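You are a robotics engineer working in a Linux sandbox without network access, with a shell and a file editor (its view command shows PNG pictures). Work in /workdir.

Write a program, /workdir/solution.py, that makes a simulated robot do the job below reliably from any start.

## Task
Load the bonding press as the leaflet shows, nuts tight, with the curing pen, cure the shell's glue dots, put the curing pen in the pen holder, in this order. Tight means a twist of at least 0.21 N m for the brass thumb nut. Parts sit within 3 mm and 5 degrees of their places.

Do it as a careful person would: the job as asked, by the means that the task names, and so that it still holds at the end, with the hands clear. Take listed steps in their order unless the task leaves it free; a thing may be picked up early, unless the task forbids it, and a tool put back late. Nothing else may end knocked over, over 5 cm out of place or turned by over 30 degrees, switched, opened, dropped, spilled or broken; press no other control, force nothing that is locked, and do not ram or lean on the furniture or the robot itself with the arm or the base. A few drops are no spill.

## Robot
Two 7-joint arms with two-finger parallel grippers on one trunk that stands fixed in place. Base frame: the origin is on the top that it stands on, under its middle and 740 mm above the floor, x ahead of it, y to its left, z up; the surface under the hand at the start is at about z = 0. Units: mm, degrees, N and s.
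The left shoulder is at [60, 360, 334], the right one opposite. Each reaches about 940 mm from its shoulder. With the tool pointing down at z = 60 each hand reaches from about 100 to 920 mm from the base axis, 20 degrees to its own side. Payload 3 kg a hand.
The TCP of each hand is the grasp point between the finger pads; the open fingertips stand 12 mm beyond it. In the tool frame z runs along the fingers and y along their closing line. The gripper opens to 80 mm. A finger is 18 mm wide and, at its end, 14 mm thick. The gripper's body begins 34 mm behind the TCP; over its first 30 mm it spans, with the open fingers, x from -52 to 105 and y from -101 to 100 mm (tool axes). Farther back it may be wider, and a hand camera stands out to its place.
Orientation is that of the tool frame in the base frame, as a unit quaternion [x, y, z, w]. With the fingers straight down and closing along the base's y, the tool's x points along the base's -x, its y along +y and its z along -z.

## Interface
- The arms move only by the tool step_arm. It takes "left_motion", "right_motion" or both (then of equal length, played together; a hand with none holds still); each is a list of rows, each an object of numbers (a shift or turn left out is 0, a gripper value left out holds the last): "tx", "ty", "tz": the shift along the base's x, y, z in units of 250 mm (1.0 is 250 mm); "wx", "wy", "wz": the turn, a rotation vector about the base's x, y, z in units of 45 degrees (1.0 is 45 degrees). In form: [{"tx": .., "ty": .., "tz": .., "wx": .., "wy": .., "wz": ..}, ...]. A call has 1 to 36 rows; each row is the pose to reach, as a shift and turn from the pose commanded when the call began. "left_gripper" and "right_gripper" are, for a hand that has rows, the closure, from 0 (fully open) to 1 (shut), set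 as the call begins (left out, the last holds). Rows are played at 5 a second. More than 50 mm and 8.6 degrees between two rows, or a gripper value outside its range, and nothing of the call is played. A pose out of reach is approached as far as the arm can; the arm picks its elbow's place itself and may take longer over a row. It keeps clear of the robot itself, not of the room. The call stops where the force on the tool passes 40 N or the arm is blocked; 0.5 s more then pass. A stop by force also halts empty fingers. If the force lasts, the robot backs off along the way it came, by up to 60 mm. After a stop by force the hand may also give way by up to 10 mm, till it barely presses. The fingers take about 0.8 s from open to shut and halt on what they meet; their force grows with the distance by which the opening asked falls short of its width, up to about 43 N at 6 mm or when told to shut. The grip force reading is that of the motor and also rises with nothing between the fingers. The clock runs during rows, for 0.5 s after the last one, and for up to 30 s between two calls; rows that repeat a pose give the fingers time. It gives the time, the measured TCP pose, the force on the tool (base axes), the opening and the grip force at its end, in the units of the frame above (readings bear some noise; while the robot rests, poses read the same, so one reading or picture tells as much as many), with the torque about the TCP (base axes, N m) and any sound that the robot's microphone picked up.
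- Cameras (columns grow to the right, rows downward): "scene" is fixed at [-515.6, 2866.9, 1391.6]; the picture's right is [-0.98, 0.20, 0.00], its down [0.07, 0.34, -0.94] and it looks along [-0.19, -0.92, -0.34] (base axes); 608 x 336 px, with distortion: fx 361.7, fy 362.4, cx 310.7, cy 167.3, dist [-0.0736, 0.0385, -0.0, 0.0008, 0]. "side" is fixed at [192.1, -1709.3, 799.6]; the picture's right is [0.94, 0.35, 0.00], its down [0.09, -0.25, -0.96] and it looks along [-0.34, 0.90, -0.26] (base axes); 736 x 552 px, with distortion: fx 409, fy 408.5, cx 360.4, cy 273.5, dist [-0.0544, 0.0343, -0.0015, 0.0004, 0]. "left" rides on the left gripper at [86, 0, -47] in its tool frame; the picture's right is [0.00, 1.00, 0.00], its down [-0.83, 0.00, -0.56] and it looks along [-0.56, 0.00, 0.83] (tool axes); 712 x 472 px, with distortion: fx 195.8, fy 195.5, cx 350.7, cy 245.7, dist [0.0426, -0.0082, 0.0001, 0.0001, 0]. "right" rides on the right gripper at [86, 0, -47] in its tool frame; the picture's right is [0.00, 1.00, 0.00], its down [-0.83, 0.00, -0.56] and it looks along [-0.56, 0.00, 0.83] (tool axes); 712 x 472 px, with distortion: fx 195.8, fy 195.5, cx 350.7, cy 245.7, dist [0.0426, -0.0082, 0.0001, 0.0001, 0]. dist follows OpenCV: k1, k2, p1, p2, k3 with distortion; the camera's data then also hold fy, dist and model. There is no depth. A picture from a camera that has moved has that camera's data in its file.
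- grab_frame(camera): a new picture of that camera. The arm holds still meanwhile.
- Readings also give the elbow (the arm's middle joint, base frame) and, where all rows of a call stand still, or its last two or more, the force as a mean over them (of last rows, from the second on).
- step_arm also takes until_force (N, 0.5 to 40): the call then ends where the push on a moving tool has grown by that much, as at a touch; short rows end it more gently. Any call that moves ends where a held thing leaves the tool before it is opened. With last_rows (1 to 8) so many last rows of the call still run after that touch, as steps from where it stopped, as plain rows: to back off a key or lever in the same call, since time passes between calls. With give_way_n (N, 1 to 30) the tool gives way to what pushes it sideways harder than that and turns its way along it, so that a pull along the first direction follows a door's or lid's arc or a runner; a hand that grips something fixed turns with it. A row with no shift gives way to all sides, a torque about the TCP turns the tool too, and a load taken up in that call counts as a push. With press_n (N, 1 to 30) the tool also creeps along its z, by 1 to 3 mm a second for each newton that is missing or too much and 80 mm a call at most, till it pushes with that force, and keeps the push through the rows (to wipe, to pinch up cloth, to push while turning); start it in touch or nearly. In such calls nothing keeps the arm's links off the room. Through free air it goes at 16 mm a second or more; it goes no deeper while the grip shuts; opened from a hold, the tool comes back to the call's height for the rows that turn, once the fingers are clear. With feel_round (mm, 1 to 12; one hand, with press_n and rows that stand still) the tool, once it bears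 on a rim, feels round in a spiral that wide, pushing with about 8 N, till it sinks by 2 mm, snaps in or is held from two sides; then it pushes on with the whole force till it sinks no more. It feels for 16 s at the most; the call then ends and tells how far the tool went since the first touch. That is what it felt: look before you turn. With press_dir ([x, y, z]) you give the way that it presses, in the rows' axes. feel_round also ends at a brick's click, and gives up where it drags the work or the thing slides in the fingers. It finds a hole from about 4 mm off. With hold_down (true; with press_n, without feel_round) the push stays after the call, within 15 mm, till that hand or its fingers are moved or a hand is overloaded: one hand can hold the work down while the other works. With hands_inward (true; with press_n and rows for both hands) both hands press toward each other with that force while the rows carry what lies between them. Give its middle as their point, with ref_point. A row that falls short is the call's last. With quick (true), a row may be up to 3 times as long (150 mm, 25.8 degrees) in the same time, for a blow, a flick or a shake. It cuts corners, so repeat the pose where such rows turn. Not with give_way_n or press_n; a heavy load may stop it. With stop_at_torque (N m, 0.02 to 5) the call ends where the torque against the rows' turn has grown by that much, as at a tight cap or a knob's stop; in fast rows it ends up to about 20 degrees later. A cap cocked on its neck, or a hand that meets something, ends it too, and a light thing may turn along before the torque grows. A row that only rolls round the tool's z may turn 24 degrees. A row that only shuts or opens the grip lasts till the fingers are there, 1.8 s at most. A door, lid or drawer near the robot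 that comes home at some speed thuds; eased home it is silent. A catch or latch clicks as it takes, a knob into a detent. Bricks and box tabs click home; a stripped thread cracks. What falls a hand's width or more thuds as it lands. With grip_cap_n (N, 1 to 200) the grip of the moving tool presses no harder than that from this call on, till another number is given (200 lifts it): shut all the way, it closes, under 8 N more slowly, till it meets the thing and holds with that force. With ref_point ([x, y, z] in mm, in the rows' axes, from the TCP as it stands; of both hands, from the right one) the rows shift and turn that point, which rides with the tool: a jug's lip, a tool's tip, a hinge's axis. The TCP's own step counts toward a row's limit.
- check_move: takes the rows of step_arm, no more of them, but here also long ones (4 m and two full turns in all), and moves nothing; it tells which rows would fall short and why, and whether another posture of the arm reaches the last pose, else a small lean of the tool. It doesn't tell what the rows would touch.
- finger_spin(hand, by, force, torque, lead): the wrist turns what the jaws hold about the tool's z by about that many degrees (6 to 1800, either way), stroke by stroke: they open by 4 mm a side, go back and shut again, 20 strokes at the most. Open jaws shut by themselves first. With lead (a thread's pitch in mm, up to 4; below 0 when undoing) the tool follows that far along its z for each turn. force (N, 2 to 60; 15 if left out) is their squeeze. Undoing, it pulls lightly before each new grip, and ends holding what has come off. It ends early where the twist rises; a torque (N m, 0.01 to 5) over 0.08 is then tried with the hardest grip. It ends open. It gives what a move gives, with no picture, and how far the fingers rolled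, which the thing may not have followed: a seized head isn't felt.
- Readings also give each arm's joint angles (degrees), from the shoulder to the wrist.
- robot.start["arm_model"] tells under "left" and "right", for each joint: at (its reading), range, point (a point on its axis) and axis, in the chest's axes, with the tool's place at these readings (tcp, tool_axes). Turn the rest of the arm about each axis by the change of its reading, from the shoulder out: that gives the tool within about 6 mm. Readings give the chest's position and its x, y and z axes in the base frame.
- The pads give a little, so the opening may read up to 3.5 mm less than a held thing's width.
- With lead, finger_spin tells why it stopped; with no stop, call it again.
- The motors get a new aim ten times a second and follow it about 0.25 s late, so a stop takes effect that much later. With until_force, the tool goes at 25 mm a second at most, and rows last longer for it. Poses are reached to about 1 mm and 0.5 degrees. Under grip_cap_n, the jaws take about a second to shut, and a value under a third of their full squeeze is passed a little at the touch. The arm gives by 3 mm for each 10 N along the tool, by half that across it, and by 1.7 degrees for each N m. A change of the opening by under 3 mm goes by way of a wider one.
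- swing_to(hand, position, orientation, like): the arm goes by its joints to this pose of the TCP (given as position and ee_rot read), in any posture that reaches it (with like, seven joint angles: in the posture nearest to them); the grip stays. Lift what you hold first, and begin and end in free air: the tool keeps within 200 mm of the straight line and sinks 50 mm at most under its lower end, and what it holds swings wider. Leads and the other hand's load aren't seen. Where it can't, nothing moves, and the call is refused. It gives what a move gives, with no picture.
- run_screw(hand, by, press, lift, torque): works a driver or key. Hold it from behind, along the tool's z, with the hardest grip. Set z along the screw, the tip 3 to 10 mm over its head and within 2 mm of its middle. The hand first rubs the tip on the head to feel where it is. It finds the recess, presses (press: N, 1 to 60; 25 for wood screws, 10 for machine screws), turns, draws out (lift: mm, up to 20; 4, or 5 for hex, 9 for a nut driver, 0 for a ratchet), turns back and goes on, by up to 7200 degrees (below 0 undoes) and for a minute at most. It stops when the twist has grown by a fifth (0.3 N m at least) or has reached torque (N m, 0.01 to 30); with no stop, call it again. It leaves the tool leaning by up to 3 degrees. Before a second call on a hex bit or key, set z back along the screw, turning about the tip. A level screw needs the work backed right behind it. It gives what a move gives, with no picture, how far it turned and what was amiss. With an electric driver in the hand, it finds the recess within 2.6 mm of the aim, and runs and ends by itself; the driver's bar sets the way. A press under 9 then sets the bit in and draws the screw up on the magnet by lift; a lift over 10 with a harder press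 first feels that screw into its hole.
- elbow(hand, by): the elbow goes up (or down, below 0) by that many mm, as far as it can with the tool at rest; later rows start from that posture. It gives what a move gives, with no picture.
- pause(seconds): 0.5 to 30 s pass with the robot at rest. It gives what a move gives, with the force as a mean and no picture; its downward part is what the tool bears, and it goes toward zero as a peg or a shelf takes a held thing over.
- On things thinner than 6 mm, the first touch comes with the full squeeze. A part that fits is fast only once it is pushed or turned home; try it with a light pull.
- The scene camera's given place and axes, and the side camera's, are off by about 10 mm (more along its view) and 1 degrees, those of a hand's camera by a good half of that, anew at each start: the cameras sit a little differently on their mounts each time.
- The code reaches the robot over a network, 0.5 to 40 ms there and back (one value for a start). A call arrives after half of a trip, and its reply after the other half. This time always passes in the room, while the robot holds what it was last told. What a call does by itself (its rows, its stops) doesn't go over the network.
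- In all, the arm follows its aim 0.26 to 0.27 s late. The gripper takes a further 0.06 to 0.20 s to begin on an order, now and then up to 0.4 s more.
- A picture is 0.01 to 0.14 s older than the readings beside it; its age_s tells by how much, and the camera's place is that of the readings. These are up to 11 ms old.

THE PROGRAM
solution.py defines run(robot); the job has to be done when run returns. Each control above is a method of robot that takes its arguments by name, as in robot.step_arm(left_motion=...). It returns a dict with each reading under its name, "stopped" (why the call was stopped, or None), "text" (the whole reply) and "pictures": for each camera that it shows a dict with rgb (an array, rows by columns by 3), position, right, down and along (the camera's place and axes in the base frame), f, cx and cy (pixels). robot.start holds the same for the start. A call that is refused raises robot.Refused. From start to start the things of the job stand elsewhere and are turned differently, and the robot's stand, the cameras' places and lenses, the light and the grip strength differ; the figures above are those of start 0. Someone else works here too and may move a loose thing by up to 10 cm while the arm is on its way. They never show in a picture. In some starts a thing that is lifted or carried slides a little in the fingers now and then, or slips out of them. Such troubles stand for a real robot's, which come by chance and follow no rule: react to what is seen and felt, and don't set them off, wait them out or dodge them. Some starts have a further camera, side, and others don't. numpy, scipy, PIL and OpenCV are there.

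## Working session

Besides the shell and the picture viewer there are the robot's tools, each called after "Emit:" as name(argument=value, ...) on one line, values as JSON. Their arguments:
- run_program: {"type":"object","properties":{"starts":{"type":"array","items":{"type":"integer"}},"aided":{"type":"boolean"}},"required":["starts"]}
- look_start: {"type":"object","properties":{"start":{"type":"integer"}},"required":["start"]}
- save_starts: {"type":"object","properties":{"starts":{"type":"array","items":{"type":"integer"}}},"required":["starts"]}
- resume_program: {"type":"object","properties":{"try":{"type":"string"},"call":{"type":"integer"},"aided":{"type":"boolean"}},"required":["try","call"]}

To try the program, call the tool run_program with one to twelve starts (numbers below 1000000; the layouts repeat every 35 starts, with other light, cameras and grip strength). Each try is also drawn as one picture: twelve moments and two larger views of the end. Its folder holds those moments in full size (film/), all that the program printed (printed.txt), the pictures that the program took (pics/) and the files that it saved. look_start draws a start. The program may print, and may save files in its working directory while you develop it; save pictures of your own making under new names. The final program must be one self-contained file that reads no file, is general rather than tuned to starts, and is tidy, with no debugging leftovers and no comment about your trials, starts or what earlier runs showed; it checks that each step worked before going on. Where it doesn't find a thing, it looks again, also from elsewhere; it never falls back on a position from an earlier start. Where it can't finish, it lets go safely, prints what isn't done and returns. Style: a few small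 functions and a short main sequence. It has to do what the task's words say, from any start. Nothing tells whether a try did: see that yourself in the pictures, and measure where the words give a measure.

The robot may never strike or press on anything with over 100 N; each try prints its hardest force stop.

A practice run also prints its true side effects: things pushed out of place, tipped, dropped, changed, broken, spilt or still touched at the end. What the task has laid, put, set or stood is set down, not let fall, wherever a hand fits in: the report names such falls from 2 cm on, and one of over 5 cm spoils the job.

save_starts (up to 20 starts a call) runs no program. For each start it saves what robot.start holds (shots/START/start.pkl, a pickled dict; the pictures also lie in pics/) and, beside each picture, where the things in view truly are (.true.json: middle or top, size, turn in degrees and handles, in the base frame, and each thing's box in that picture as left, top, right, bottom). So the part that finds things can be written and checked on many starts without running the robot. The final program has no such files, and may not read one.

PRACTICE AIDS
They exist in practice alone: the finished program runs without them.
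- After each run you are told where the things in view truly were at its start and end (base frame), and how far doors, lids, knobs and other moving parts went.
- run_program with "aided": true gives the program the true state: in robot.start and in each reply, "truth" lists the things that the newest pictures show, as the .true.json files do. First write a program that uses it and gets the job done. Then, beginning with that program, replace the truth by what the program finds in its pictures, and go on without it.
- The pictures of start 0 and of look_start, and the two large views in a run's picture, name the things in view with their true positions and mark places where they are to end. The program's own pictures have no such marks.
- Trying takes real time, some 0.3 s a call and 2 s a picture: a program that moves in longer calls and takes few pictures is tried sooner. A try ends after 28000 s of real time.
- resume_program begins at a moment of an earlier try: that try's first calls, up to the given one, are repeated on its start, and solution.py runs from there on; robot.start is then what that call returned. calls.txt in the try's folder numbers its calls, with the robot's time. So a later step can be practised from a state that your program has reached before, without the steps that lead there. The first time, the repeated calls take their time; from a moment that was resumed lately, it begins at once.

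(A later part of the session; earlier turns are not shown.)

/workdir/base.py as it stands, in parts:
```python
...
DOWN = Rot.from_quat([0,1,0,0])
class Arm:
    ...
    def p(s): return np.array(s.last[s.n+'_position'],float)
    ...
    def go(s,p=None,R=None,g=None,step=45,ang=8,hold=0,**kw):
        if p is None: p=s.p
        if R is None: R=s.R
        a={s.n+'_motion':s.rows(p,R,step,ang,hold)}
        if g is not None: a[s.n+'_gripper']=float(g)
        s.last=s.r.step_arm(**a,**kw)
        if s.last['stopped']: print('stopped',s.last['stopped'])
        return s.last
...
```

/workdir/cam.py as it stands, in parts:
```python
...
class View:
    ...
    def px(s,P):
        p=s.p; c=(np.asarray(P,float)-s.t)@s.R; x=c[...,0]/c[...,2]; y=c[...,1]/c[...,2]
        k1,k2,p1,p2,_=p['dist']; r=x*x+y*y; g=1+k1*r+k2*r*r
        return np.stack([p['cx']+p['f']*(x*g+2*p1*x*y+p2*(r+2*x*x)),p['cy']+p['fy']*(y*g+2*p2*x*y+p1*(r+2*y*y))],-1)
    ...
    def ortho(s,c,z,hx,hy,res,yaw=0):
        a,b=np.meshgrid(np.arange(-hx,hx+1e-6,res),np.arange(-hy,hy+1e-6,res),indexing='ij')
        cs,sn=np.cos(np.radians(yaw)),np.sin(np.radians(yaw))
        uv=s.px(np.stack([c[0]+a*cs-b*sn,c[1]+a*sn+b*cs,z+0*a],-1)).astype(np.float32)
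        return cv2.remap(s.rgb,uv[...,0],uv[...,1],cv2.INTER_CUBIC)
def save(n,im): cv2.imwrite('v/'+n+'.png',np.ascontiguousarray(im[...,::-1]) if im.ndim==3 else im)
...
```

View /workdir/v/a.png

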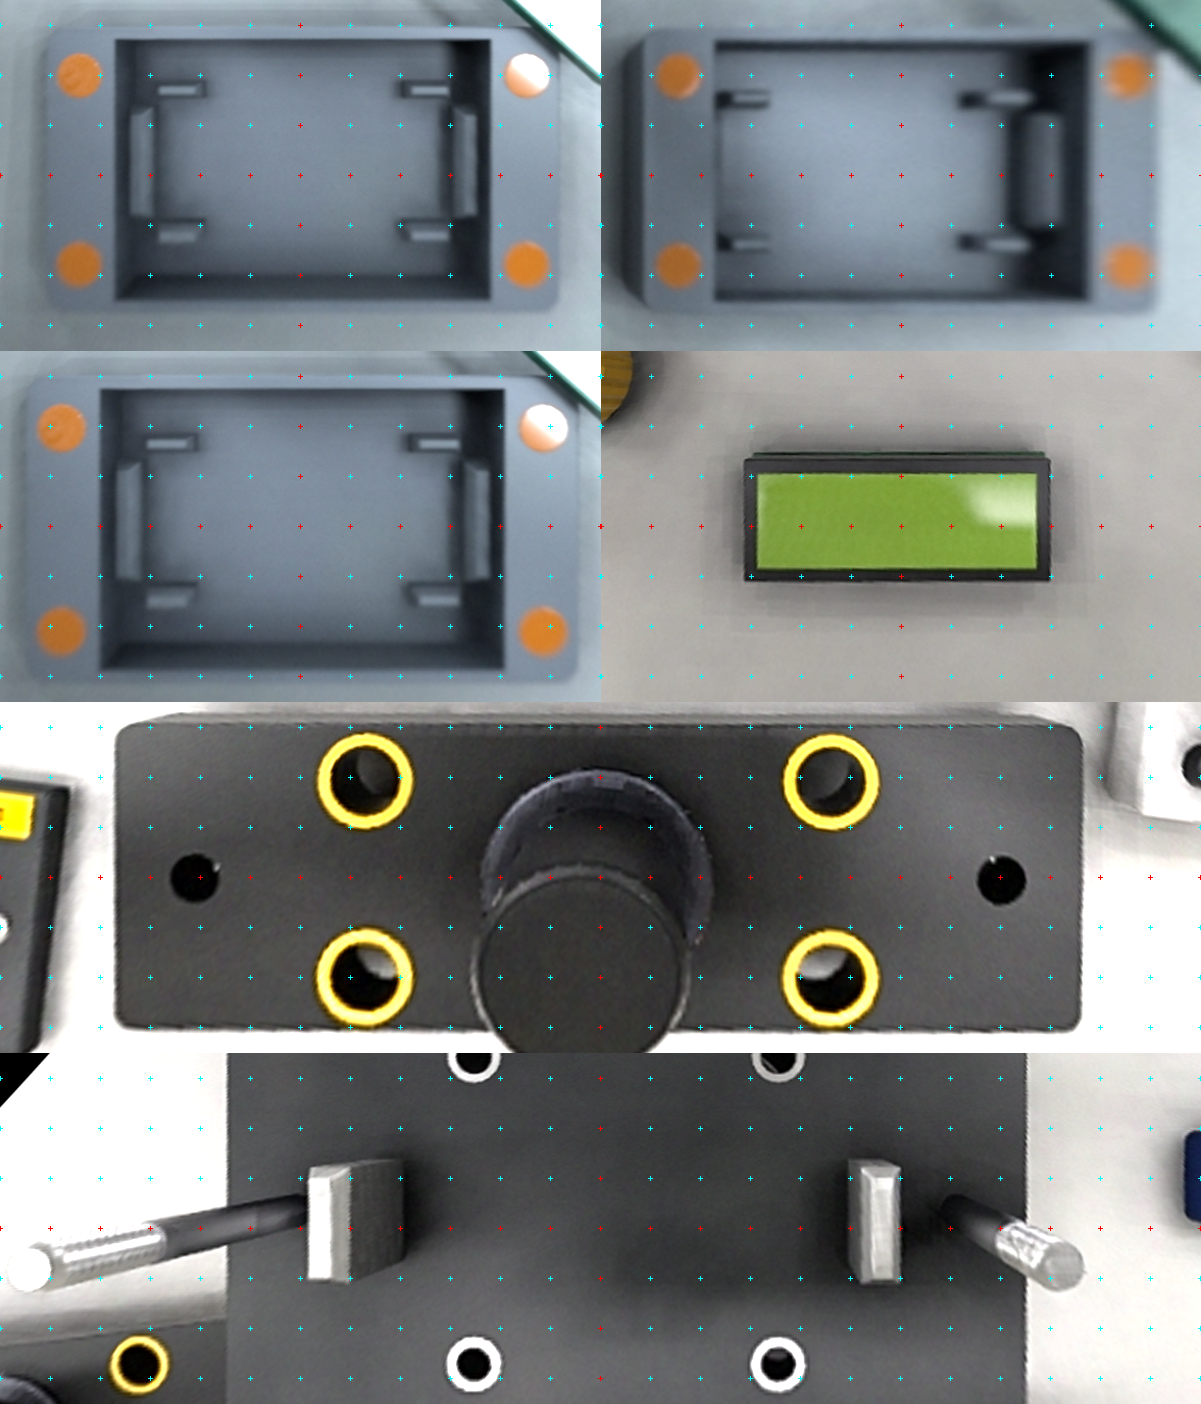

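```bash
cd /workdir; cat >> cam.py <<'E'
def vplane(v,c,u,hu,z0,z1,res,gain=1.5,st=5):
    a,b=np.meshgrid(np.arange(z1,z0-1e-6,-res),np.arange(-hu,hu+1e-6,res),indexing='ij')
    uv=v.px(np.stack([c[0]+b*u[0],c[1]+b*u[1],a],-1)).astype(np.float32)
    o=np.clip(cv2.remap(v.rgb,uv[...,0],uv[...,1],cv2.INTER_CUBIC).astype(float)*gain,0,255).astype(np.uint8)
    for z in np.arange(z0,z1+1,st):
        for b in np.arange(-(hu//st)*st,hu+1,st):
            cv2.drawMarker(o,(int(round((b+hu)/res)),int(round((z1-z)/res))),(255,0,0) if (z-z0)%20==0 or b==0 else (0,255,255),cv2.MARKER_CROSS,3,1)
    return o
E
python3 - <<'E'
from cam import *
V=pickle.load(open('V0.pkl','rb'))
a=vplane(V['t2'],(274.1,49.6),(0,1),90,63.7,118.7,.15,1.8)
def side(t,c,z1=40,hu=30):
    d=np.array(c)-V[t].t[:2]; d/=np.linalg.norm(d); print(t,V[t].t)
    return vplane(V[t],c,(-d[1],d[0]),hu,-5,z1,.15,1.5)
b=np.hstack([side('pin1',(364,172)),side('pin1',(388,208)),side('side',(145,115))])[:,:1201]
c=np.hstack([side('nut',(442,-109),50),side('pen2',(358,-160),50),side('plate',(385,15),50)])[:,:1201]
d=vplane(V['plate'],(390,-320),(1,0),90,0,60,.15,2.)
save('a',np.vstack([a,b,c]))
# ring height
for z in (15,16,17,18,19,20):
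    o=[V[t].ortho((358,-160),z,30,60,.25,7).astype(np.float32) for t in ('plate','pen','pen2','nut')]
    out=[]
    for i in o:
        m=((i[...,0]-i[...,2])>40).astype(np.uint8); n,l,st,ce=cv2.connectedComponentsWithStats(m)
        out.append(np.array([(ce[k]*.25-[60,30]) for k in range(1,n) if st[k,4]>1000]).ravel())
    print(z,out[0],out[1],out[3])
E
```

```text
pin1 [361.7   76.51  73.06]
pin1 [361.7   76.51  73.06]
side [258.12 -67.13 105.88]
nut [ 363.5  -107.69   76.85]
pen2 [ 260.1  -318.39  212.85]
plate [ 300.1  -156.69  124.05]
15 [-46.56 -19.49  45.82 -19.37 -46.67  19.45  45.75  19.7 ] [-43.96 -20.39  47.23 -20.03 -44.27  18.21  47.2   18.42] [44.67 17.9 ]
16 [-46.03 -19.84  45.48 -19.7  -46.17  18.75  45.39  18.99] [-44.45 -20.54  46.33 -20.2  -44.75  17.89  46.31  18.1 ] [44.78 17.8 ]
17 [-45.51 -20.18  45.16 -20.04 -45.64  18.05  45.1   18.29] [-44.92 -20.71  45.52 -20.38 -45.24  17.55  45.44  17.74] [44.88 17.7 ]
18 [-45.01 -20.54  44.84 -20.39 -45.1   17.34  44.76  17.59] [-45.39 -20.82  44.6  -20.52 -45.69  17.23  44.55  17.42] [44.98 17.61]
19 [-44.5  -20.88  44.55 -20.74 -44.59  16.65  44.42  16.89] [-45.86 -20.98  43.72 -20.67 -46.17  16.9   43.67  17.07] [45.08 17.53]
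20 [-43.96 -21.14  44.2  -21.05 -44.09  15.94  44.11  16.17] [-46.38 -21.12  42.85 -20.8  -46.65  16.56  42.82  16.74] [45.19 17.4 ]
```

View /workdir/v/a.png

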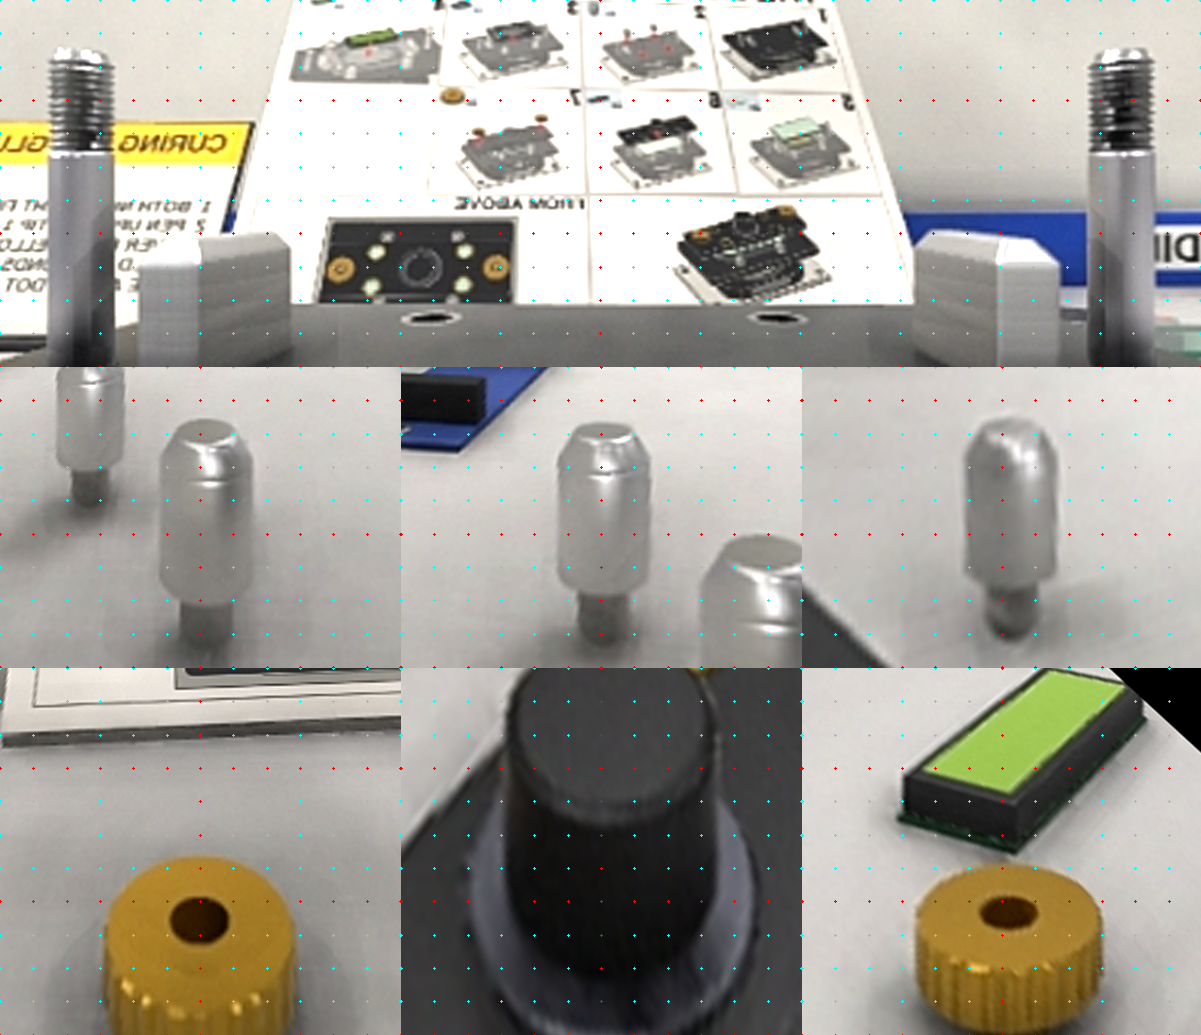

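```bash
cd /workdir; cat >> base.py <<'E'
np.set_printoptions(precision=2,suppress=True,linewidth=150)
def O(yaw,lean=0): return Rot.from_euler('z',yaw,degrees=True)*Rot.from_euler('y',lean,degrees=True)*DOWN
def extra(r): return [l for l in r['text'].split('\n') if not l.startswith(('left_','right_','chest','clock')) and 'joints allow' not in l]
def show(A,tag): print(tag,A.p,'F',A.F,'T',A.last[A.n+'_torque'],'w',A.w,A.last[A.n+'_finger_force'],A.last['clock'],extra(A.last))
def tr(r,name): return [(t.get('centre'),t['yaw'],t.get('tilt'),t.get('foot_top_z')) for t in r['truth'] if t['name'].endswith(name)]
def look(A,name):
    r=A.r.grab_frame(camera=A.n); print('   truth',tr(r,name)); return r
def down(A,p,R,h=(25,8,0),**kw):
    for d in h: A.go(np.array(p,float)+[0,0,d],R,step=15,hold=1,**kw)
def press(A,n,rows=5,**kw):
    A.last=A.r.step_arm(**{A.n+'_motion':[{}]*rows},press_n=n,**kw)
def grip(A,w,**kw):
    A.last=A.r.step_arm(**{A.n+'_motion':[{}]*(2 if w else 5),A.n+'_gripper':1-w/80},**kw)
E
cat base.py > solution.py; cat >> solution.py <<'E'
C=np.array([274.6,49.8,64.])
def run(robot):
    L=Arm(robot,'left'); A=Arm(robot,'right')
    def pin(A,p,yaw,lean,hole,err,yaw2):
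        R=O(yaw,lean); A.go([p[0],p[1],170],R,g=.5); down(A,[p[0],p[1],24],R,h=(50,20,8,0)); show(A,'at pin'); look(A,'pin')
        grip(A,0); show(A,'gripped'); A.go([p[0],p[1],170],R); look(A,'pin')
        t=C+[hole[0]+err[0],hole[1]+err[1],24]; R=O(yaw2,lean)
        A.go([t[0],t[1],170],R); down(A,t+[0,0,3],R); show(A,'above'); look(A,'pin')
        A.go(t-[0,0,12],R,step=2,until_force=4); show(A,'touch')
        press(A,10,feel_round=4,press_dir=[0,0,-1]); show(A,'felt'); look(A,'pin')
        grip(A,26); show(A,'open'); A.go([t[0],t[1],170],R); look(A,'pin')
    L.go([350,700,400],O(45)); A.go([400,0,250],O(0))
    pin(A,(145,115),90,0,(-36.5,-36),(0,0),90)
    A.go([400,150,170],O(20))
    pin(A,(388,208),20,0,(-36.5,36),(1.5,0),90)
    pin(A,(364,172),45,15,(36.5,-36),(2,2),0)
    A.go([400,-300,300],O(0)); A.go([350,-700,400],O(-45))
    L.go([400,450,200],O(0))
    pin(L,(316,431),0,15,(36.5,36),(0,0.7),0)
E
```

```text
(no output)
```

Emit:
run_program(starts=[0], aided=true)

```text
start 0: the program ran to its end; ended at 114 s after 86 calls; force stops 1, the hardest at 40 N; side effects: none; picture: runs/008_start0/film.png
truly, at the start (base frame, mm): locating pin middle [364.0, 172.0, 16.0], turned -74.0 degrees; locating pin middle [388.0, 208.0, 16.0], turned 126.0 degrees; locating pin middle [316.0, 431.0, 16.0], turned 7.0 degrees; grey cover shell middle [578.0, 338.0, 7.0], turned 129.0 degrees; green display middle [414.0, 86.0, 5.0], turned 92.0 degrees; cover glass middle [496.0, 326.0, 16.0], turned -93.0 degrees; black pressure plate middle [358.0, -160.0, 23.0], turned -83.0 degrees; brass thumb nut middle [442.0, -109.0, 7.0], turned 150.0 degrees; brass thumb nut middle [385.0, 15.0, 7.0], turned -2.0 degrees; curing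 pen middle [390.0, -320.0, 67.0], turned -90.0 degrees; pen holder top [390.0, -320.0, 6.0], turned -90.0 degrees; leaflet middle [637.0, 29.0, 133.0], turned -96.0 degrees
truly, at the end (base frame, mm): locating pin middle [311.0, 14.0, 70.0], turned -120.0 degrees; locating pin middle [239.0, 86.0, 70.0], turned -164.0 degrees; locating pin middle [238.0, 14.0, 70.0], turned -1.0 degrees; locating pin middle [311.0, 86.0, 70.0], turned 7.0 degrees; grey cover shell middle [578.0, 338.0, 7.0], turned 129.0 degrees; green display middle [414.0, 86.0, 5.0], turned 92.0 degrees; cover glass middle [496.0, 326.0, 16.0], turned -93.0 degrees; black pressure plate middle [358.0, -160.0, 23.0], turned -83.0 degrees; brass thumb nut middle [442.0, -109.0, 7.0], turned 150.0 degrees; brass thumb nut middle [385.0, 15.0, 7.0], turned -2.0 degrees; curing pen middle [390.0, -320.0, 67.0], turned -90.0 degrees; pen holder top [390.0, -320.0, 6.0], turned -90.0 degrees; leaflet middle [637.0, 29.0, 133.0], turned -96.0 degrees
8.0, 14.0, 70.0], -1.0, 0, [54.0, 85.0]), ([316.0, 431.0, 16.0], 7.0, 0, [0.0, 31.0])]
open [311.2  14.1  78.1] F [ 0.  -0.1  1.3] T [0.0, 0.02, 0.0] w 26.0 0.0 81.3 []
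   truth [([311.0, 14.0, 70.0], -120.0, 0, [54.0, 85.0]), ([239.0, 86.0, 70.0], -164.0, 0, [54.0, 85.0]), ([238.0, 14.0, 70.0], -1.0, 0, [54.0, 85.0]), ([316.0, 431.0, 16.0], 7.0, 0, [0.0, 31.0])]
at pin [316.5 430.9  23.9] F [ 0.1  0.4 -0.3] T [0.05, -0.02, -0.02] w 39.8 0.1 96.0 []
   truth [([311.0, 14.0, 70.0], -120.0, 0, [54.0, 85.0]), ([239.0, 86.0, 70.0], -164.0, 0, [54.0, 85.0]), ([238.0, 14.0, 70.0], -1.0, 0, [54.0, 85.0]), ([316.0, 431.0, 16.0], 7.0, 0, [0.0, 31.0])]
gripped [316.6 431.   23.9] F [0.2 0.9 0.3] T [0.0, 0.04, -0.01] w 12.8 42.4 97.9 []
   truth [([311.0, 14.0, 70.0], -120.0, 0, [54.0, 85.0]), ([239.0, 86.0, 70.0], -164.0, 0, [54.0, 85.0]), ([238.0, 14.0, 70.0], -1.0, 0, [54.0, 85.0]), ([315.0, 430.0, 161.0], 7.0, 1, [146.0, 177.0])]
above [311.7  86.5  92.1] F [-0.1  0.4  0.2] T [0.0, 0.03, 0.01] w 12.8 43.2 105.1 []
   truth [([311.0, 14.0, 70.0], -120.0, 0, [54.0, 85.0]), ([239.0, 86.0, 70.0], -164.0, 0, [54.0, 85.0]), ([238.0, 14.0, 70.0], -1.0, 0, [54.0, 85.0]), ([311.0, 87.0, 83.0], 7.0, 1, [68.0, 99.0])]
stopped stopped in row 9 (left hand): the force on the tool changed by as much as was asked; the commanded pose now lies on the row's line, as far along as the tool got
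touch [311.8  86.2  78.4] F [0.3 0.6 0.3] T [0.01, 0.01, 0.01] w 12.8 42.8 107.8 ["stopped in row 9 (left hand): the force on the tool changed by as much as was asked; the commanded pose now lies on the row's line, as far along as the tool got"]
felt [311.6  86.   78.3] F [0.1 0.4 0. ] T [0.01, -0.01, -0.01] w 12.8 43.2 111.9 ['the left tool went since the first touch: [-0.2, -0.2, 0.0]', 'stops so far: 1, the hardest at 40 N', 'stopped in row 5 (left hand): the force on the tool passed its limit at 40 N (the readings are from after the stop); the commanded pose is now the measured one']
   truth [([311.0, 14.0, 70.0], -120.0, 0, [54.0, 85.0]), ([239.0, 86.0, 70.0], -164.0, 0, [54.0, 85.0]), ([238.0, 14.0, 70.0], -1.0, 0, [54.0, 85.0]), ([311.0, 86.0, 70.0], 7.0, 0, [54.0, 85.0])]
open [311.6  85.9  78.3] F [ 0.9 -0.1  0. ] T [0.0, 0.0, -0.06] w 26.0 0.0 113.1 ['stops so far: 1, the hardest at 40 N']
   truth [([311.0, 14.0, 70.0], -120.0, 0, [54.0, 85.0]), ([239.0, 86.0, 70.0], -164.0, 0, [54.0, 85.0]), ([238.0, 14.0, 70.0], -1.0, 0, [54.0, 85.0]), ([311.0, 86.0, 70.0], 7.0, 0, [54.0, 85.0])]
```

```bash
cd /workdir; cat $(ls -d runs/*|tail -1)/printed.txt | cut -c1-420 | grep -v ^stopped
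```

```text
at pin [145.7 115.6  28.1] F [-1.1 -1.1  9.4] T [0.02, -0.77, -0.11] w 40.1 0.0 13.0 []
   truth [([364.0, 172.0, 16.0], -74.0, 0, [0.0, 31.0]), ([388.0, 208.0, 16.0], 126.0, 0, [0.0, 31.0]), ([145.0, 115.0, 16.0], -1.0, 0, [0.0, 31.0]), ([316.0, 431.0, 16.0], 7.0, 0, [0.0, 31.0])]
gripped [145.6 115.3  28.3] F [-3.6 -2.8 10.1] T [0.05, -0.81, -0.18] w 12.7 42.7 15.0 []
   truth [([364.0, 172.0, 16.0], -74.0, 0, [0.0, 31.0]), ([388.0, 208.0, 16.0], 126.0, 0, [0.0, 31.0]), ([143.0, 115.0, 155.0], -1.0, 3, [139.0, 171.0]), ([316.0, 431.0, 16.0], 7.0, 0, [0.0, 31.0])]
above [239.3  13.9  90.1] F [ 1.3  1.8 -1.1] T [0.04, 0.0, 0.03] w 12.7 42.9 21.1 []
   truth [([364.0, 172.0, 16.0], -74.0, 0, [0.0, 31.0]), ([388.0, 208.0, 16.0], 126.0, 0, [0.0, 31.0]), ([239.0, 13.0, 77.0], -1.0, 2, [62.0, 93.0]), ([316.0, 431.0, 16.0], 7.0, 0, [0.0, 31.0])]
touch [238.4  14.   82.3] F [-0.2  0.3  0.7] T [0.04, -0.02, -0.02] w 12.7 42.8 23.1 ["stopped in row 7 (right hand): the force on the tool changed by as much as was asked; the commanded pose now lies on the row's line, as far along as the tool got"]
felt [237.7  13.7  82. ] F [1.7 1.2 0.8] T [0.0, -0.04, 0.0] w 12.6 42.9 29.5 ['the right tool went since the first touch: [-0.9, -0.4, -0.1]', 'stopped in row 5 (right hand): it sank and bears again, or is held from two sides; the commanded pose is now the measured one']
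   truth [([364.0, 172.0, 16.0], -74.0, 0, [0.0, 31.0]), ([388.0, 208.0, 16.0], 126.0, 0, [0.0, 31.0]), ([238.0, 13.0, 70.0], -1.0, 1, [54.0, 85.0]), ([316.0, 431.0, 16.0], 7.0, 0, [0.0, 31.0])]
open [237.7  13.7  82. ] F [ 0.2  1.3 -0.2] T [-0.04, -0.01, -0.02] w 25.8 0.0 30.7 []
   truth [([364.0, 172.0, 16.0], -74.0, 0, [0.0, 31.0]), ([388.0, 208.0, 16.0], 126.0, 0, [0.0, 31.0]), ([238.0, 14.0, 70.0], -1.0, 0, [54.0, 85.0]), ([316.0, 431.0, 16.0], 7.0, 0, [0.0, 31.0])]
at pin [387.6 208.7  24.3] F [-0.1 -1.2  0.6] T [-0.01, 0.0, 0.0] w 39.8 0.0 40.5 []
   truth [([364.0, 172.0, 16.0], -74.0, 0, [0.0, 31.0]), ([388.0, 208.0, 16.0], 126.0, 0, [0.0, 31.0]), ([316.0, 431.0, 16.0], 7.0, 0, [0.0, 31.0])]
gripped [387.6 208.6  24.3] F [ 0.4 -1.2  0.4] T [0.0, -0.03, -0.03] w 13.1 43.4 42.5 []
   truth [([364.0, 172.0, 16.0], -74.0, 0, [0.0, 31.0]), ([390.0, 207.0, 160.0], 126.0, 1, [145.0, 176.0]), ([316.0, 431.0, 16.0], 7.0, 0, [0.0, 31.0])]
above [239.7  86.3  91.3] F [ 0.2 -0.2  0. ] T [-0.01, 0.0, -0.02] w 13.1 43.0 50.1 []
   truth [([364.0, 172.0, 16.0], -74.0, 0, [0.0, 31.0]), ([240.0, 86.0, 83.0], -164.0, 0, [67.0, 98.0]), ([238.0, 14.0, 70.0], -1.0, 0, [54.0, 85.0]), ([316.0, 431.0, 16.0], 7.0, 0, [0.0, 31.0])]
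touch [241.3  86.3  88.1] F [-0.8 -0.6  0.5] T [0.0, 0.02, 0.0] w 13.1 43.3 51.5 ["stopped in row 4 (right hand): the force on the tool changed by as much as was asked; the commanded pose now lies on the row's line, as far along as the tool got"]
felt [239.   85.1  78.1] F [0.8 0.9 1.6] T [-0.03, 0.05, 0.01] w 13.1 42.7 55.9 ['the right tool went since the first touch: [-2.3, -1.1, -9.9]', 'stopped in row 5 (right hand): it sank and bears again, or is held from two sides; the commanded pose is now the measured one']
   truth [([364.0, 172.0, 16.0], -74.0, 0, [0.0, 31.0]), ([239.0, 86.0, 70.0], -164.0, 0, [54.0, 85.0]), ([238.0, 14.0, 70.0], -1.0, 0, [54.0, 85.0]), ([316.0, 431.0, 16.0], 7.0, 0, [0.0, 31.0])]
open [239.   85.1  78. ] F [-0.2  0.1 -0.9] T [-0.01, 0.02, -0.01] w 25.8 0.0 57.0 []
   truth [([364.0, 172.0, 16.0], -74.0, 0, [0.0, 31.0]), ([239.0, 86.0, 70.0], -164.0, 0, [54.0, 85.0]), ([238.0, 14.0, 70.0], -1.0, 0, [54.0, 85.0]), ([316.0, 431.0, 16.0], 7.0, 0, [0.0, 31.0])]
at pin [364.8 170.9  23.6] F [ 0.3 -0.1  0.1] T [0.0, 0.0, -0.01] w 39.6 0.1 65.3 []
   truth [([364.0, 172.0, 16.0], -74.0, 0, [0.0, 31.0]), ([239.0, 86.0, 70.0], -164.0, 0, [54.0, 85.0]), ([316.0, 431.0, 16.0], 7.0, 0, [0.0, 31.0])]
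gripped [364.8 170.9  23.7] F [1.3 0.4 0.4] T [0.0, -0.01, -0.04] w 13.1 43.4 67.3 []
   truth [([362.0, 171.0, 162.0], -75.0, 1, [146.0, 177.0]), ([239.0, 86.0, 70.0], -164.0, 0, [54.0, 85.0]), ([316.0, 431.0, 16.0], 7.0, 0, [0.0, 31.0])]
above [313.5  15.3  91. ] F [-1.1 -0.6  0. ] T [-0.03, -0.01, -0.01] w 13.1 42.4 74.1 []
   truth [([313.0, 15.0, 83.0], -119.0, 1, [67.0, 99.0]), ([239.0, 86.0, 70.0], -164.0, 0, [54.0, 85.0]), ([238.0, 14.0, 70.0], -1.0, 0, [54.0, 85.0]), ([316.0, 431.0, 16.0], 7.0, 0, [0.0, 31.0])]
touch [313.   16.4  87.5] F [0.3 0.2 0.2] T [0.01, -0.01, -0.02] w 13.1 42.9 75.5 ["stopped in row 4 (right hand): the force on the tool changed by as much as was asked; the commanded pose now lies on the row's line, as far along as the tool got"]
felt [311.1  14.   78.2] F [-0.2  0.2 -0.5] T [0.0, 0.01, -0.02] w 13.0 42.7 80.1 ['the right tool went since the first touch: [-1.9, -2.2, -9.3]', 'stopped in row 5 (right hand): it sank and bears again, or is held from two sides; the commanded pose is now the measured one']
   truth [([311.0, 14.0, 70.0], -119.0, 1, [55.0, 86.0]), ([239.0, 86.0, 70.0], -164.0, 0, [54.0, 85.0]), ([238.0, 14.0, 70.0], -1.0, 0, [54.0, 85.0]), ([316.0, 431.0, 16.0], 7.0, 0, [0.0, 31.0])]
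open [311.2  14.1  78.1] F [ 0.  -0.1  1.3] T [0.0, 0.02, 0.0] w 26.0 0.0 81.3 []
   truth [([311.0, 14.0, 70.0], -120.0, 0, [54.0, 85.0]), ([239.0, 86.0, 70.0], -164.0, 0, [54.0, 85.0]), ([238.0, 14.0, 70.0], -1.0, 0, [54.0, 85.0]), ([316.0, 431.0, 16.0], 7.0, 0, [0.0, 31.0])]
at pin [316.5 430.9  23.9] F [ 0.1  0.4 -0.3] T [0.05, -0.02, -0.02] w 39.8 0.1 96.0 []
   truth [([311.0, 14.0, 70.0], -120.0, 0, [54.0, 85.0]), ([239.0, 86.0, 70.0], -164.0, 0, [54.0, 85.0]), ([238.0, 14.0, 70.0], -1.0, 0, [54.0, 85.0]), ([316.0, 431.0, 16.0], 7.0, 0, [0.0, 31.0])]
gripped [316.6 431.   23.9] F [0.2 0.9 0.3] T [0.0, 0.04, -0.01] w 12.8 42.4 97.9 []
   truth [([311.0, 14.0, 70.0], -120.0, 0, [54.0, 85.0]), ([239.0, 86.0, 70.0], -164.0, 0, [54.0, 85.0]), ([238.0, 14.0, 70.0], -1.0, 0, [54.0, 85.0]), ([315.0, 430.0, 161.0], 7.0, 1, [146.0, 177.0])]
above [311.7  86.5  92.1] F [-0.1  0.4  0.2] T [0.0, 0.03, 0.01] w 12.8 43.2 105.1 []
   truth [([311.0, 14.0, 70.0], -120.0, 0, [54.0, 85.0]), ([239.0, 86.0, 70.0], -164.0, 0, [54.0, 85.0]), ([238.0, 14.0, 70.0], -1.0, 0, [54.0, 85.0]), ([311.0, 87.0, 83.0], 7.0, 1, [68.0, 99.0])]
touch [311.8  86.2  78.4] F [0.3 0.6 0.3] T [0.01, 0.01, 0.01] w 12.8 42.8 107.8 ["stopped in row 9 (left hand): the force on the tool changed by as much as was asked; the commanded pose now lies on the row's line, as far along as the tool got"]
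felt [311.6  86.   78.3] F [0.1 0.4 0. ] T [0.01, -0.01, -0.01] w 12.8 43.2 111.9 ['the left tool went since the first touch: [-0.2, -0.2, 0.0]', 'stops so far: 1, the hardest at 40 N', 'stopped in row 5 (left hand): the force on the tool passed its limit at 40 N (the readings are from after the stop); the commanded pose is now the measured one']
   truth [([311.0, 14.0, 70.0], -120.0, 0, [54.0, 85.0]), ([239.0, 86.0, 70.0], -164.0, 0, [54.0, 85.0]), ([238.0, 14.0, 70.0], -1.0, 0, [54.0, 85.0]), ([311.0, 86.0, 70.0], 7.0, 0, [54.0, 85.0])]
open [311.6  85.9  78.3] F [ 0.9 -0.1  0. ] T [0.0, 0.0, -0.06] w 26.0 0.0 113.1 ['stops so far: 1, the hardest at 40 N']
   truth [([311.0, 14.0, 70.0], -120.0, 0, [54.0, 85.0]), ([239.0, 86.0, 70.0], -164.0, 0, [54.0, 85.0]), ([238.0, 14.0, 70.0], -1.0, 0, [54.0, 85.0]), ([311.0, 86.0, 70.0], 7.0, 0, [54.0, 85.0])]
```

```bash
cd /workdir; python3 - <<'E'
s=open('base.py').read()
s=s.replace("if s.last['stopped']: print('stopped',s.last['stopped'])","pass").replace("return [l for l in r['text']","return [l[:110] for l in r['text']").replace("'chest','clock'","'chest','clock','stops so far'")
open('base.py','w').write(s)
E
cat base.py > solution.py; cat >> solution.py <<'E'
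C=np.array([274.6,49.8,64.])
def run(robot):
    L=Arm(robot,'left'); A=Arm(robot,'right')
    def pp(A,name,zt,w,zrest,yaw_to=90,off=0,cap=200):
        c,yaw,tilt,ft=tr(A.r.grab_frame(camera=A.n),name)[0]; print(name,c,yaw,tilt,ft)
        y=(yaw+90)%180-90
        if y<-70: y+=180
        R=O(y); A.go([c[0],c[1],170],R,g=1-min(80,w+20)/80); down(A,[c[0],c[1],zt],R,h=(50,20,8,0)); show(A,'at'); look(A,name)
        grip(A,0,grip_cap_n=cap); show(A,'gripped'); A.go([c[0],c[1],50],R,step=10); A.go([c[0],c[1],170],R); look(A,name)
        t=np.array([C[0]+off,C[1],zrest+zt-ft[0]]); R=O(yaw_to)
        A.go([330,120,170],O(0) if A is L else R); A.go([t[0],t[1],170],R); show(A,'over'); down(A,t+[0,0,25],R,h=(10,0)); show(A,'above'); look(A,name)
        A.go(t-[0,0,3],R,step=2,until_force=4); show(A,'touch'); print('   short by',A.p[2]-t[2]); look(A,name)
        grip(A,w+5); show(A,'open'); A.go([t[0],t[1],170],R); look(A,name)
    L.go([450,300,250],O(0))
    pp(L,'shell',14,58,64,-90)
    L.go([400,150,200],O(0))
    pp(L,'display',15,26,66.5,-90)
    L.go([400,250,200],O(0))
    pp(L,'glass',14,58,77,-90)
    L.go([400,250,200],O(0));  L.go([350,700,400],O(45))
E
```

```text
(no output)
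```

Emit:
resume_program(try="runs/008_start0", call=86, aided=true)

```text
start 0: the program ran to its end; ended at 213 s after 68 calls; force stops 4, the hardest at 56 N; side effects: none; picture: runs/009_start0/film.png
truly, at the start (base frame, mm): locating pin middle [364.0, 172.0, 16.0], turned -74.0 degrees; locating pin middle [388.0, 208.0, 16.0], turned 126.0 degrees; locating pin middle [316.0, 431.0, 16.0], turned 7.0 degrees; grey cover shell middle [578.0, 338.0, 7.0], turned 129.0 degrees; green display middle [414.0, 86.0, 5.0], turned 92.0 degrees; cover glass middle [496.0, 326.0, 16.0], turned -93.0 degrees; black pressure plate middle [358.0, -160.0, 23.0], turned -83.0 degrees; brass thumb nut middle [442.0, -109.0, 7.0], turned 150.0 degrees; brass thumb nut middle [385.0, 15.0, 7.0], turned -2.0 degrees; curing pen middle [390.0, -320.0, 67.0], turned -90.0 degrees; pen holder top [390.0, -320.0, 6.0], turned -90.0 degrees; leaflet middle [637.0, 29.0, 133.0], turned -96.0 degrees
truly, at the end (base frame, mm): locating pin middle [312.0, 14.0, 70.0], turned -105.0 degrees; locating pin middle [238.0, 86.0, 70.0], turned -167.0 degrees; locating pin middle [234.0, 17.0, 74.0], turned -13.0 degrees; locating pin middle [312.0, 86.0, 70.0], turned 13.0 degrees; grey cover shell middle [504.0, 325.0, 16.0], turned -90.0 degrees; green display middle [414.0, 86.0, 5.0], turned 92.0 degrees; cover glass middle [497.0, 325.0, 10.0], turned -90.0 degrees; black pressure plate middle [358.0, -160.0, 23.0], turned -83.0 degrees; brass thumb nut middle [442.0, -109.0, 7.0], turned 150.0 degrees; brass thumb nut middle [385.0, 15.0, 7.0], turned -2.0 degrees; curing pen middle [390.0, -320.0, 67.0], turned -90.0 degrees; pen holder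 top [390.0, -320.0, 6.0], turned -90.0 degrees
uch [275.6  50.9  77.1] F [-0.3 -0.2  0.8] T [-0.02, 0.03, -0.02] w 57.4 43.4 136.2 ['stopped in row 14 (left hand): the force on the tool changed by as much as was asked; the commanded pose now l']
   short by -0.9000000000000057
   truth [([276.0, 50.0, 71.0], 90.0, 0, [64.0, 77.0])]
open [275.5  51.   77.1] F [-0.3 -0.1 -0.1] T [0.0, -0.02, -0.04] w 63.4 0.0 137.4 []
   truth [([275.0, 50.0, 71.0], 90.0, 0, [64.0, 77.0])]
display [414.0, 86.0, 5.0] 92.0 0 [0.0, 9.0]
at [415.9  88.3  27.2] F [0.9 0.1 0.4] T [-0.05, 0.1, -0.01] w 46.3 0.0 150.6 ['stopped in row 2 (left hand): the force on the tool passed its limit at 40 N (the readings are from after the ']
   truth [([414.0, 86.0, 5.0], 92.0, 0, [0.0, 9.0])]
gripped [416.   88.3  27.3] F [1.8 0.7 0.8] T [0.03, 0.13, -0.02] w 0.0 32.9 152.6 []
   truth [([414.0, 86.0, 5.0], 92.0, 0, [0.0, 9.0])]
over [274.8  50.6 171. ] F [-0.4 -0.1  0.1] T [-0.03, 0.03, -0.01] w 0.0 33.2 160.8 []
above [275.5  51.  107.1] F [1.4 0.4 0.6] T [0.02, -0.03, -0.01] w 0.0 32.9 163.2 []
   truth [([414.0, 86.0, 5.0], 92.0, 0, [0.0, 9.0])]
touch [273.8  50.4  79.1] F [0.4 0.9 0.8] T [-0.01, 0.03, 0.01] w 0.0 32.5 167.0 ['stopped in row 15 (left hand): the force on the tool changed by as much as was asked; the commanded pose now l']
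   short by -2.4000000000000057
   truth [([414.0, 86.0, 5.0], 92.0, 0, [0.0, 9.0])]
open [273.8  50.4  79.3] F [0.1 1.  1.3] T [-0.01, -0.04, 0.0] w 26.3 0.2 172.8 []
   truth [([414.0, 86.0, 5.0], 92.0, 0, [0.0, 9.0])]
glass [494.0, 324.0, 10.0] -90.0 16 [0.0, 20.0]
at [496.4 323.4  32.7] F [-0.5 -0.4  9.4] T [-0.12, 0.24, 0.0] w 27.2 0.0 188.1 ['stopped in row 2 (left hand): the force on the tool passed its limit at 56 N (the readings are from after the ']
   truth [([497.0, 324.0, 15.0], -90.0, 1, [13.0, 18.0])]
gripped [496.1 323.8  32. ] F [ 0.4 -1.2 -1. ] T [-0.02, -0.02, 0.03] w 0.1 33.2 190.2 []
   truth [([497.0, 325.0, 10.0], -90.0, 15, [0.0, 19.0])]
over [275.2  51.4 169.7] F [-0.8 -1.1 -0.6] T [0.0, -0.03, -0.01] w 0.1 33.2 198.4 []
above [274.3  50.1 117. ] F [-0.4 -0.6  0.1] T [-0.01, -0.01, 0.0] w 0.1 33.4 200.7 []
   truth [([497.0, 325.0, 10.0], -90.0, 15, [0.0, 19.0])]
touch [275.   50.2  86.9] F [ 0.6 -0.4  0.2] T [-0.06, 0.0, -0.02] w 0.1 33.0 204.2 []
   short by -4.099999999999994
   truth [([497.0, 325.0, 10.0], -90.0, 15, [0.0, 19.0])]
open [274.9  50.3  86.8] F [ 0.3 -1.2 -0.6] T [0.0, -0.01, 0.01] w 62.5 0.0 205.8 []
   truth [([497.0, 325.0, 10.0], -90.0, 15, [0.0, 19.0])]
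```

```bash
cd /workdir; head -12 runs/009_start0/printed.txt | cut -c1-250; cat > mont.py <<'E'
import sys,glob,cv2,numpy as np
# mont.py run idx... (index into sorted non-start pics or call numbers)
run=glob.glob(f'runs/{sys.argv[1]}_*')[0]
fs=sorted(f for f in glob.glob(run+'/pics/*.png'))
if len(sys.argv)==2: print([f.split('/')[-1][:-4] for f in fs]); sys.exit()
ims=[]
for a in sys.argv[2:]:
    f=[f for f in fs if int(f.split('/')[-1].split('_')[0])==int(a)][0]; im=cv2.imread(f)[:420,96:616].copy(); cv2.putText(im,a,(2,14),0,.5,(0,0,255),1); ims.append(im)
while len(ims)%3 and len(ims)>3: ims.append(ims[0]*0)
cv2.imwrite('v/a.png',np.vstack([np.hstack(ims[i:i+3]) for i in range(0,len(ims),3)]))
E
python3 mont.py 009
```

```text
shell [578.0, 338.0, 7.0] 129.0 0 [0.0, 13.0]
at [578.2 339.2  12.9] F [ 0.  -0.3 -0.9] T [0.01, 0.02, -0.01] w 77.7 0.1 120.0 []
   truth [([578.0, 338.0, 7.0], 129.0, 0, [0.0, 13.0])]
gripped [578.1 339.3  12.9] F [ 0.1  0.  -0.1] T [0.0, 0.0, 0.0] w 57.4 42.7 122.0 []
   truth [([579.0, 337.0, 163.0], 129.0, 0, [157.0, 170.0])]
over [273.4  51.4 167.8] F [ 0.7 -0.8 -1.9] T [-0.04, 0.02, 0.0] w 57.4 43.1 130.0 []
above [274.5  50.7 102.8] F [ 0.   1.1 -0.2] T [-0.02, 0.01, 0.02] w 57.4 42.5 132.5 []
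   truth [([274.0, 50.0, 97.0], 90.0, 0, [90.0, 103.0])]
touch [275.6  50.9  77.1] F [-0.3 -0.2  0.8] T [-0.02, 0.03, -0.02] w 57.4 43.4 136.2 ['stopped in row 14 (left hand): the force on the tool changed by as much as was asked; the commanded pose now l']
   short by -0.9000000000000057
   truth [([276.0, 50.0, 71.0], 90.0, 0, [64.0, 77.0])]
open [275.5  51.   77.1] F [-0.3 -0.1 -0.1] T [0.0, -0.02, -0.04] w 63.4 0.0 137.4 []
['104_left', '106_left', '113_left', '118_left', '124_left', '126_left', '130_left', '132_left', '139_left', '144_left', '150_left', '152_left', '156_left', '158_left', '165_left', '169_left', '175_left', '177_left', '181_left']
```

```bash
cd /workdir; python3 mont.py 009 106 124 126 130 152 156 158 165 181
```

```text
(no output)
```

View /workdir/v/a.png

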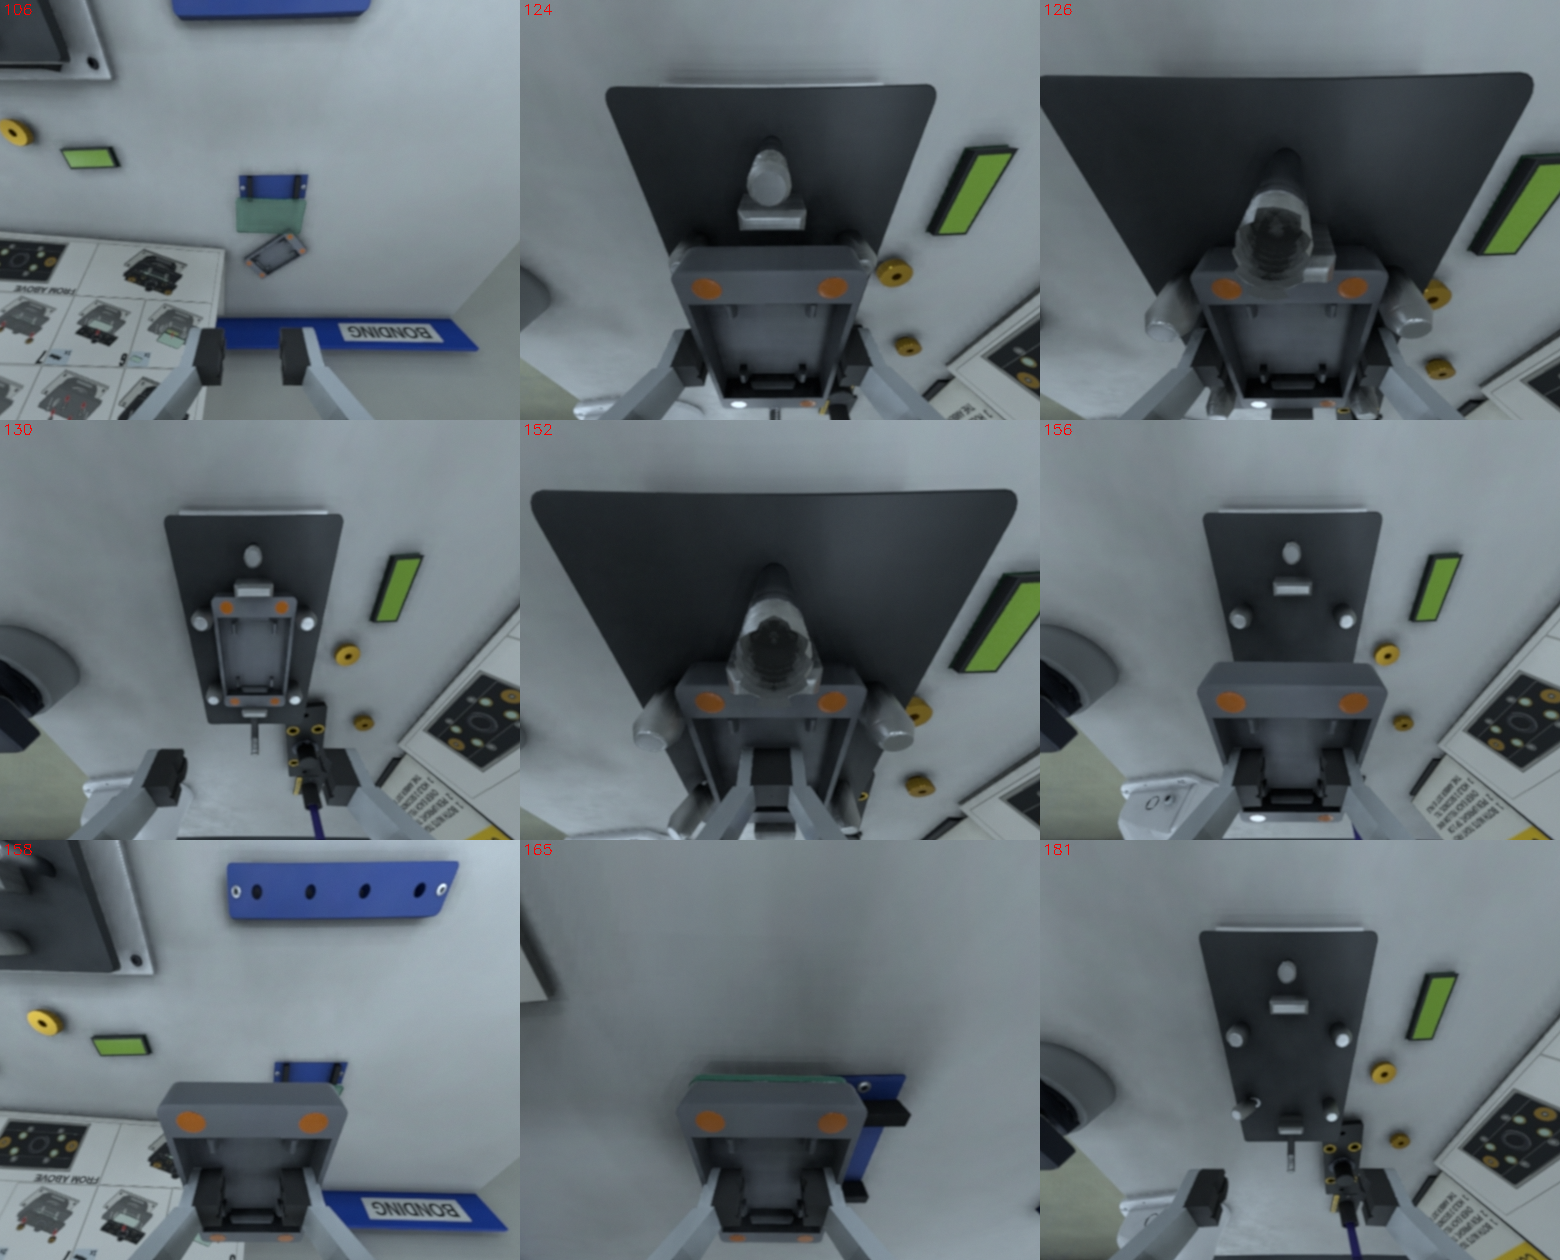

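```bash
cd /workdir; sed -n '100,113p' runs/009_start0/calls.txt | tr '\n' ';'
cat base.py > solution.py; cat >> solution.py <<'E'
C=np.array([274.6,49.8,64.])
def run(robot):
    L=Arm(robot,'left'); A=Arm(robot,'right')
    L.go([400,200,200],O(-45))
    A=L; name='display'; R=O(-178); 
    A.go([414,86,170],O(-100));A.go([414,86,170],R,g=.45); show(A,'x'); down(A,[414,86,17],R,h=(50,20,8,0)); show(A,'at'); look(A,name)
    grip(A,0); show(A,'gripped'); A.go([414,86,170],R); look(A,name)
    R=O(-90); A.go([C[0],C[1],170],R); down(A,[C[0]+.7,C[1],90],R,h=(20,8,0)); show(A,'above'); look(A,name)
    grip(A,34); show(A,'open'); A.go([C[0],C[1],130],R,g=1); look(A,name)
    A.go([C[0],C[1],95],R); A.go([C[0],C[1],80],R,step=2,until_force=4); show(A,'touch'); look(A,name)
    A.go([C[0],C[1],170],R); A.go([400,250,200],O(-60),g=0)
    name='glass'; R=O(-90); c=np.array([494,324,14.]);  A.go([494,324,170],R); look(A,name); down(A,c+[0,0,5],R,h=(50,20,8,0)); A.go(c-[0,0,3],R,step=1,until_force=3); show(A,'at'); look(A,name)
    A.go(A.p+[0,0,.5],R); grip(A,0); show(A,'gripped'); look(A,name); A.go(c+[0,0,30],R,step=10); show(A,'lifted'); look(A,name)
    A.go([480,480,50],R); A.go([480,480,20],R); A.go([480,480,10],R,step=1,until_force=3); show(A,'set'); look(A,name); grip(A,80); look(A,name)
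    A.go([480,480,100],R); r=look(A,name); c,yaw,_,_=tr(r,name)[0]
    R=O(yaw if yaw<0 else yaw-180); down(A,[c[0],c[1],16],R); A.go([c[0],c[1],10],R,step=1,until_force=3); show(A,'at');  A.go(A.p+[0,0,.5],R); grip(A,0); show(A,'gripped'); zt=A.p[2]
    A.go([c[0],c[1],170],R); look(A,name);  R=O(-90); A.go([400,150,170],R); A.go([C[0],C[1],170],R); t=np.array([C[0],C[1],77+zt]); down(A,t+[0,0,12],R,h=(10,0)); show(A,'above'); look(A,name)
    A.go(t-[0,0,3],R,step=2,until_force=4); show(A,'touch'); print('   short by',A.p[2]-t[2]); look(A,name)
    grip(A,66); show(A,'open'); A.go([t[0],t[1],170],R); look(A,name)
    L.go([400,250,200],O(0));  L.go([350,700,400],O(45))
E
```

```text
100 130.0 s step_arm;101 131.6 s step_arm;102 132.5 s step_arm;103 132.5 s grab_frame;104 136.2 s step_arm;105 136.2 s grab_frame;106 137.4 s step_arm;107 138.5 s step_arm;108 138.6 s grab_frame;109 141.5 s step_arm;110 141.5 s grab_frame;111 145.2 s step_arm;112 147.6 s step_arm;113 148.7 s step_arm;
```

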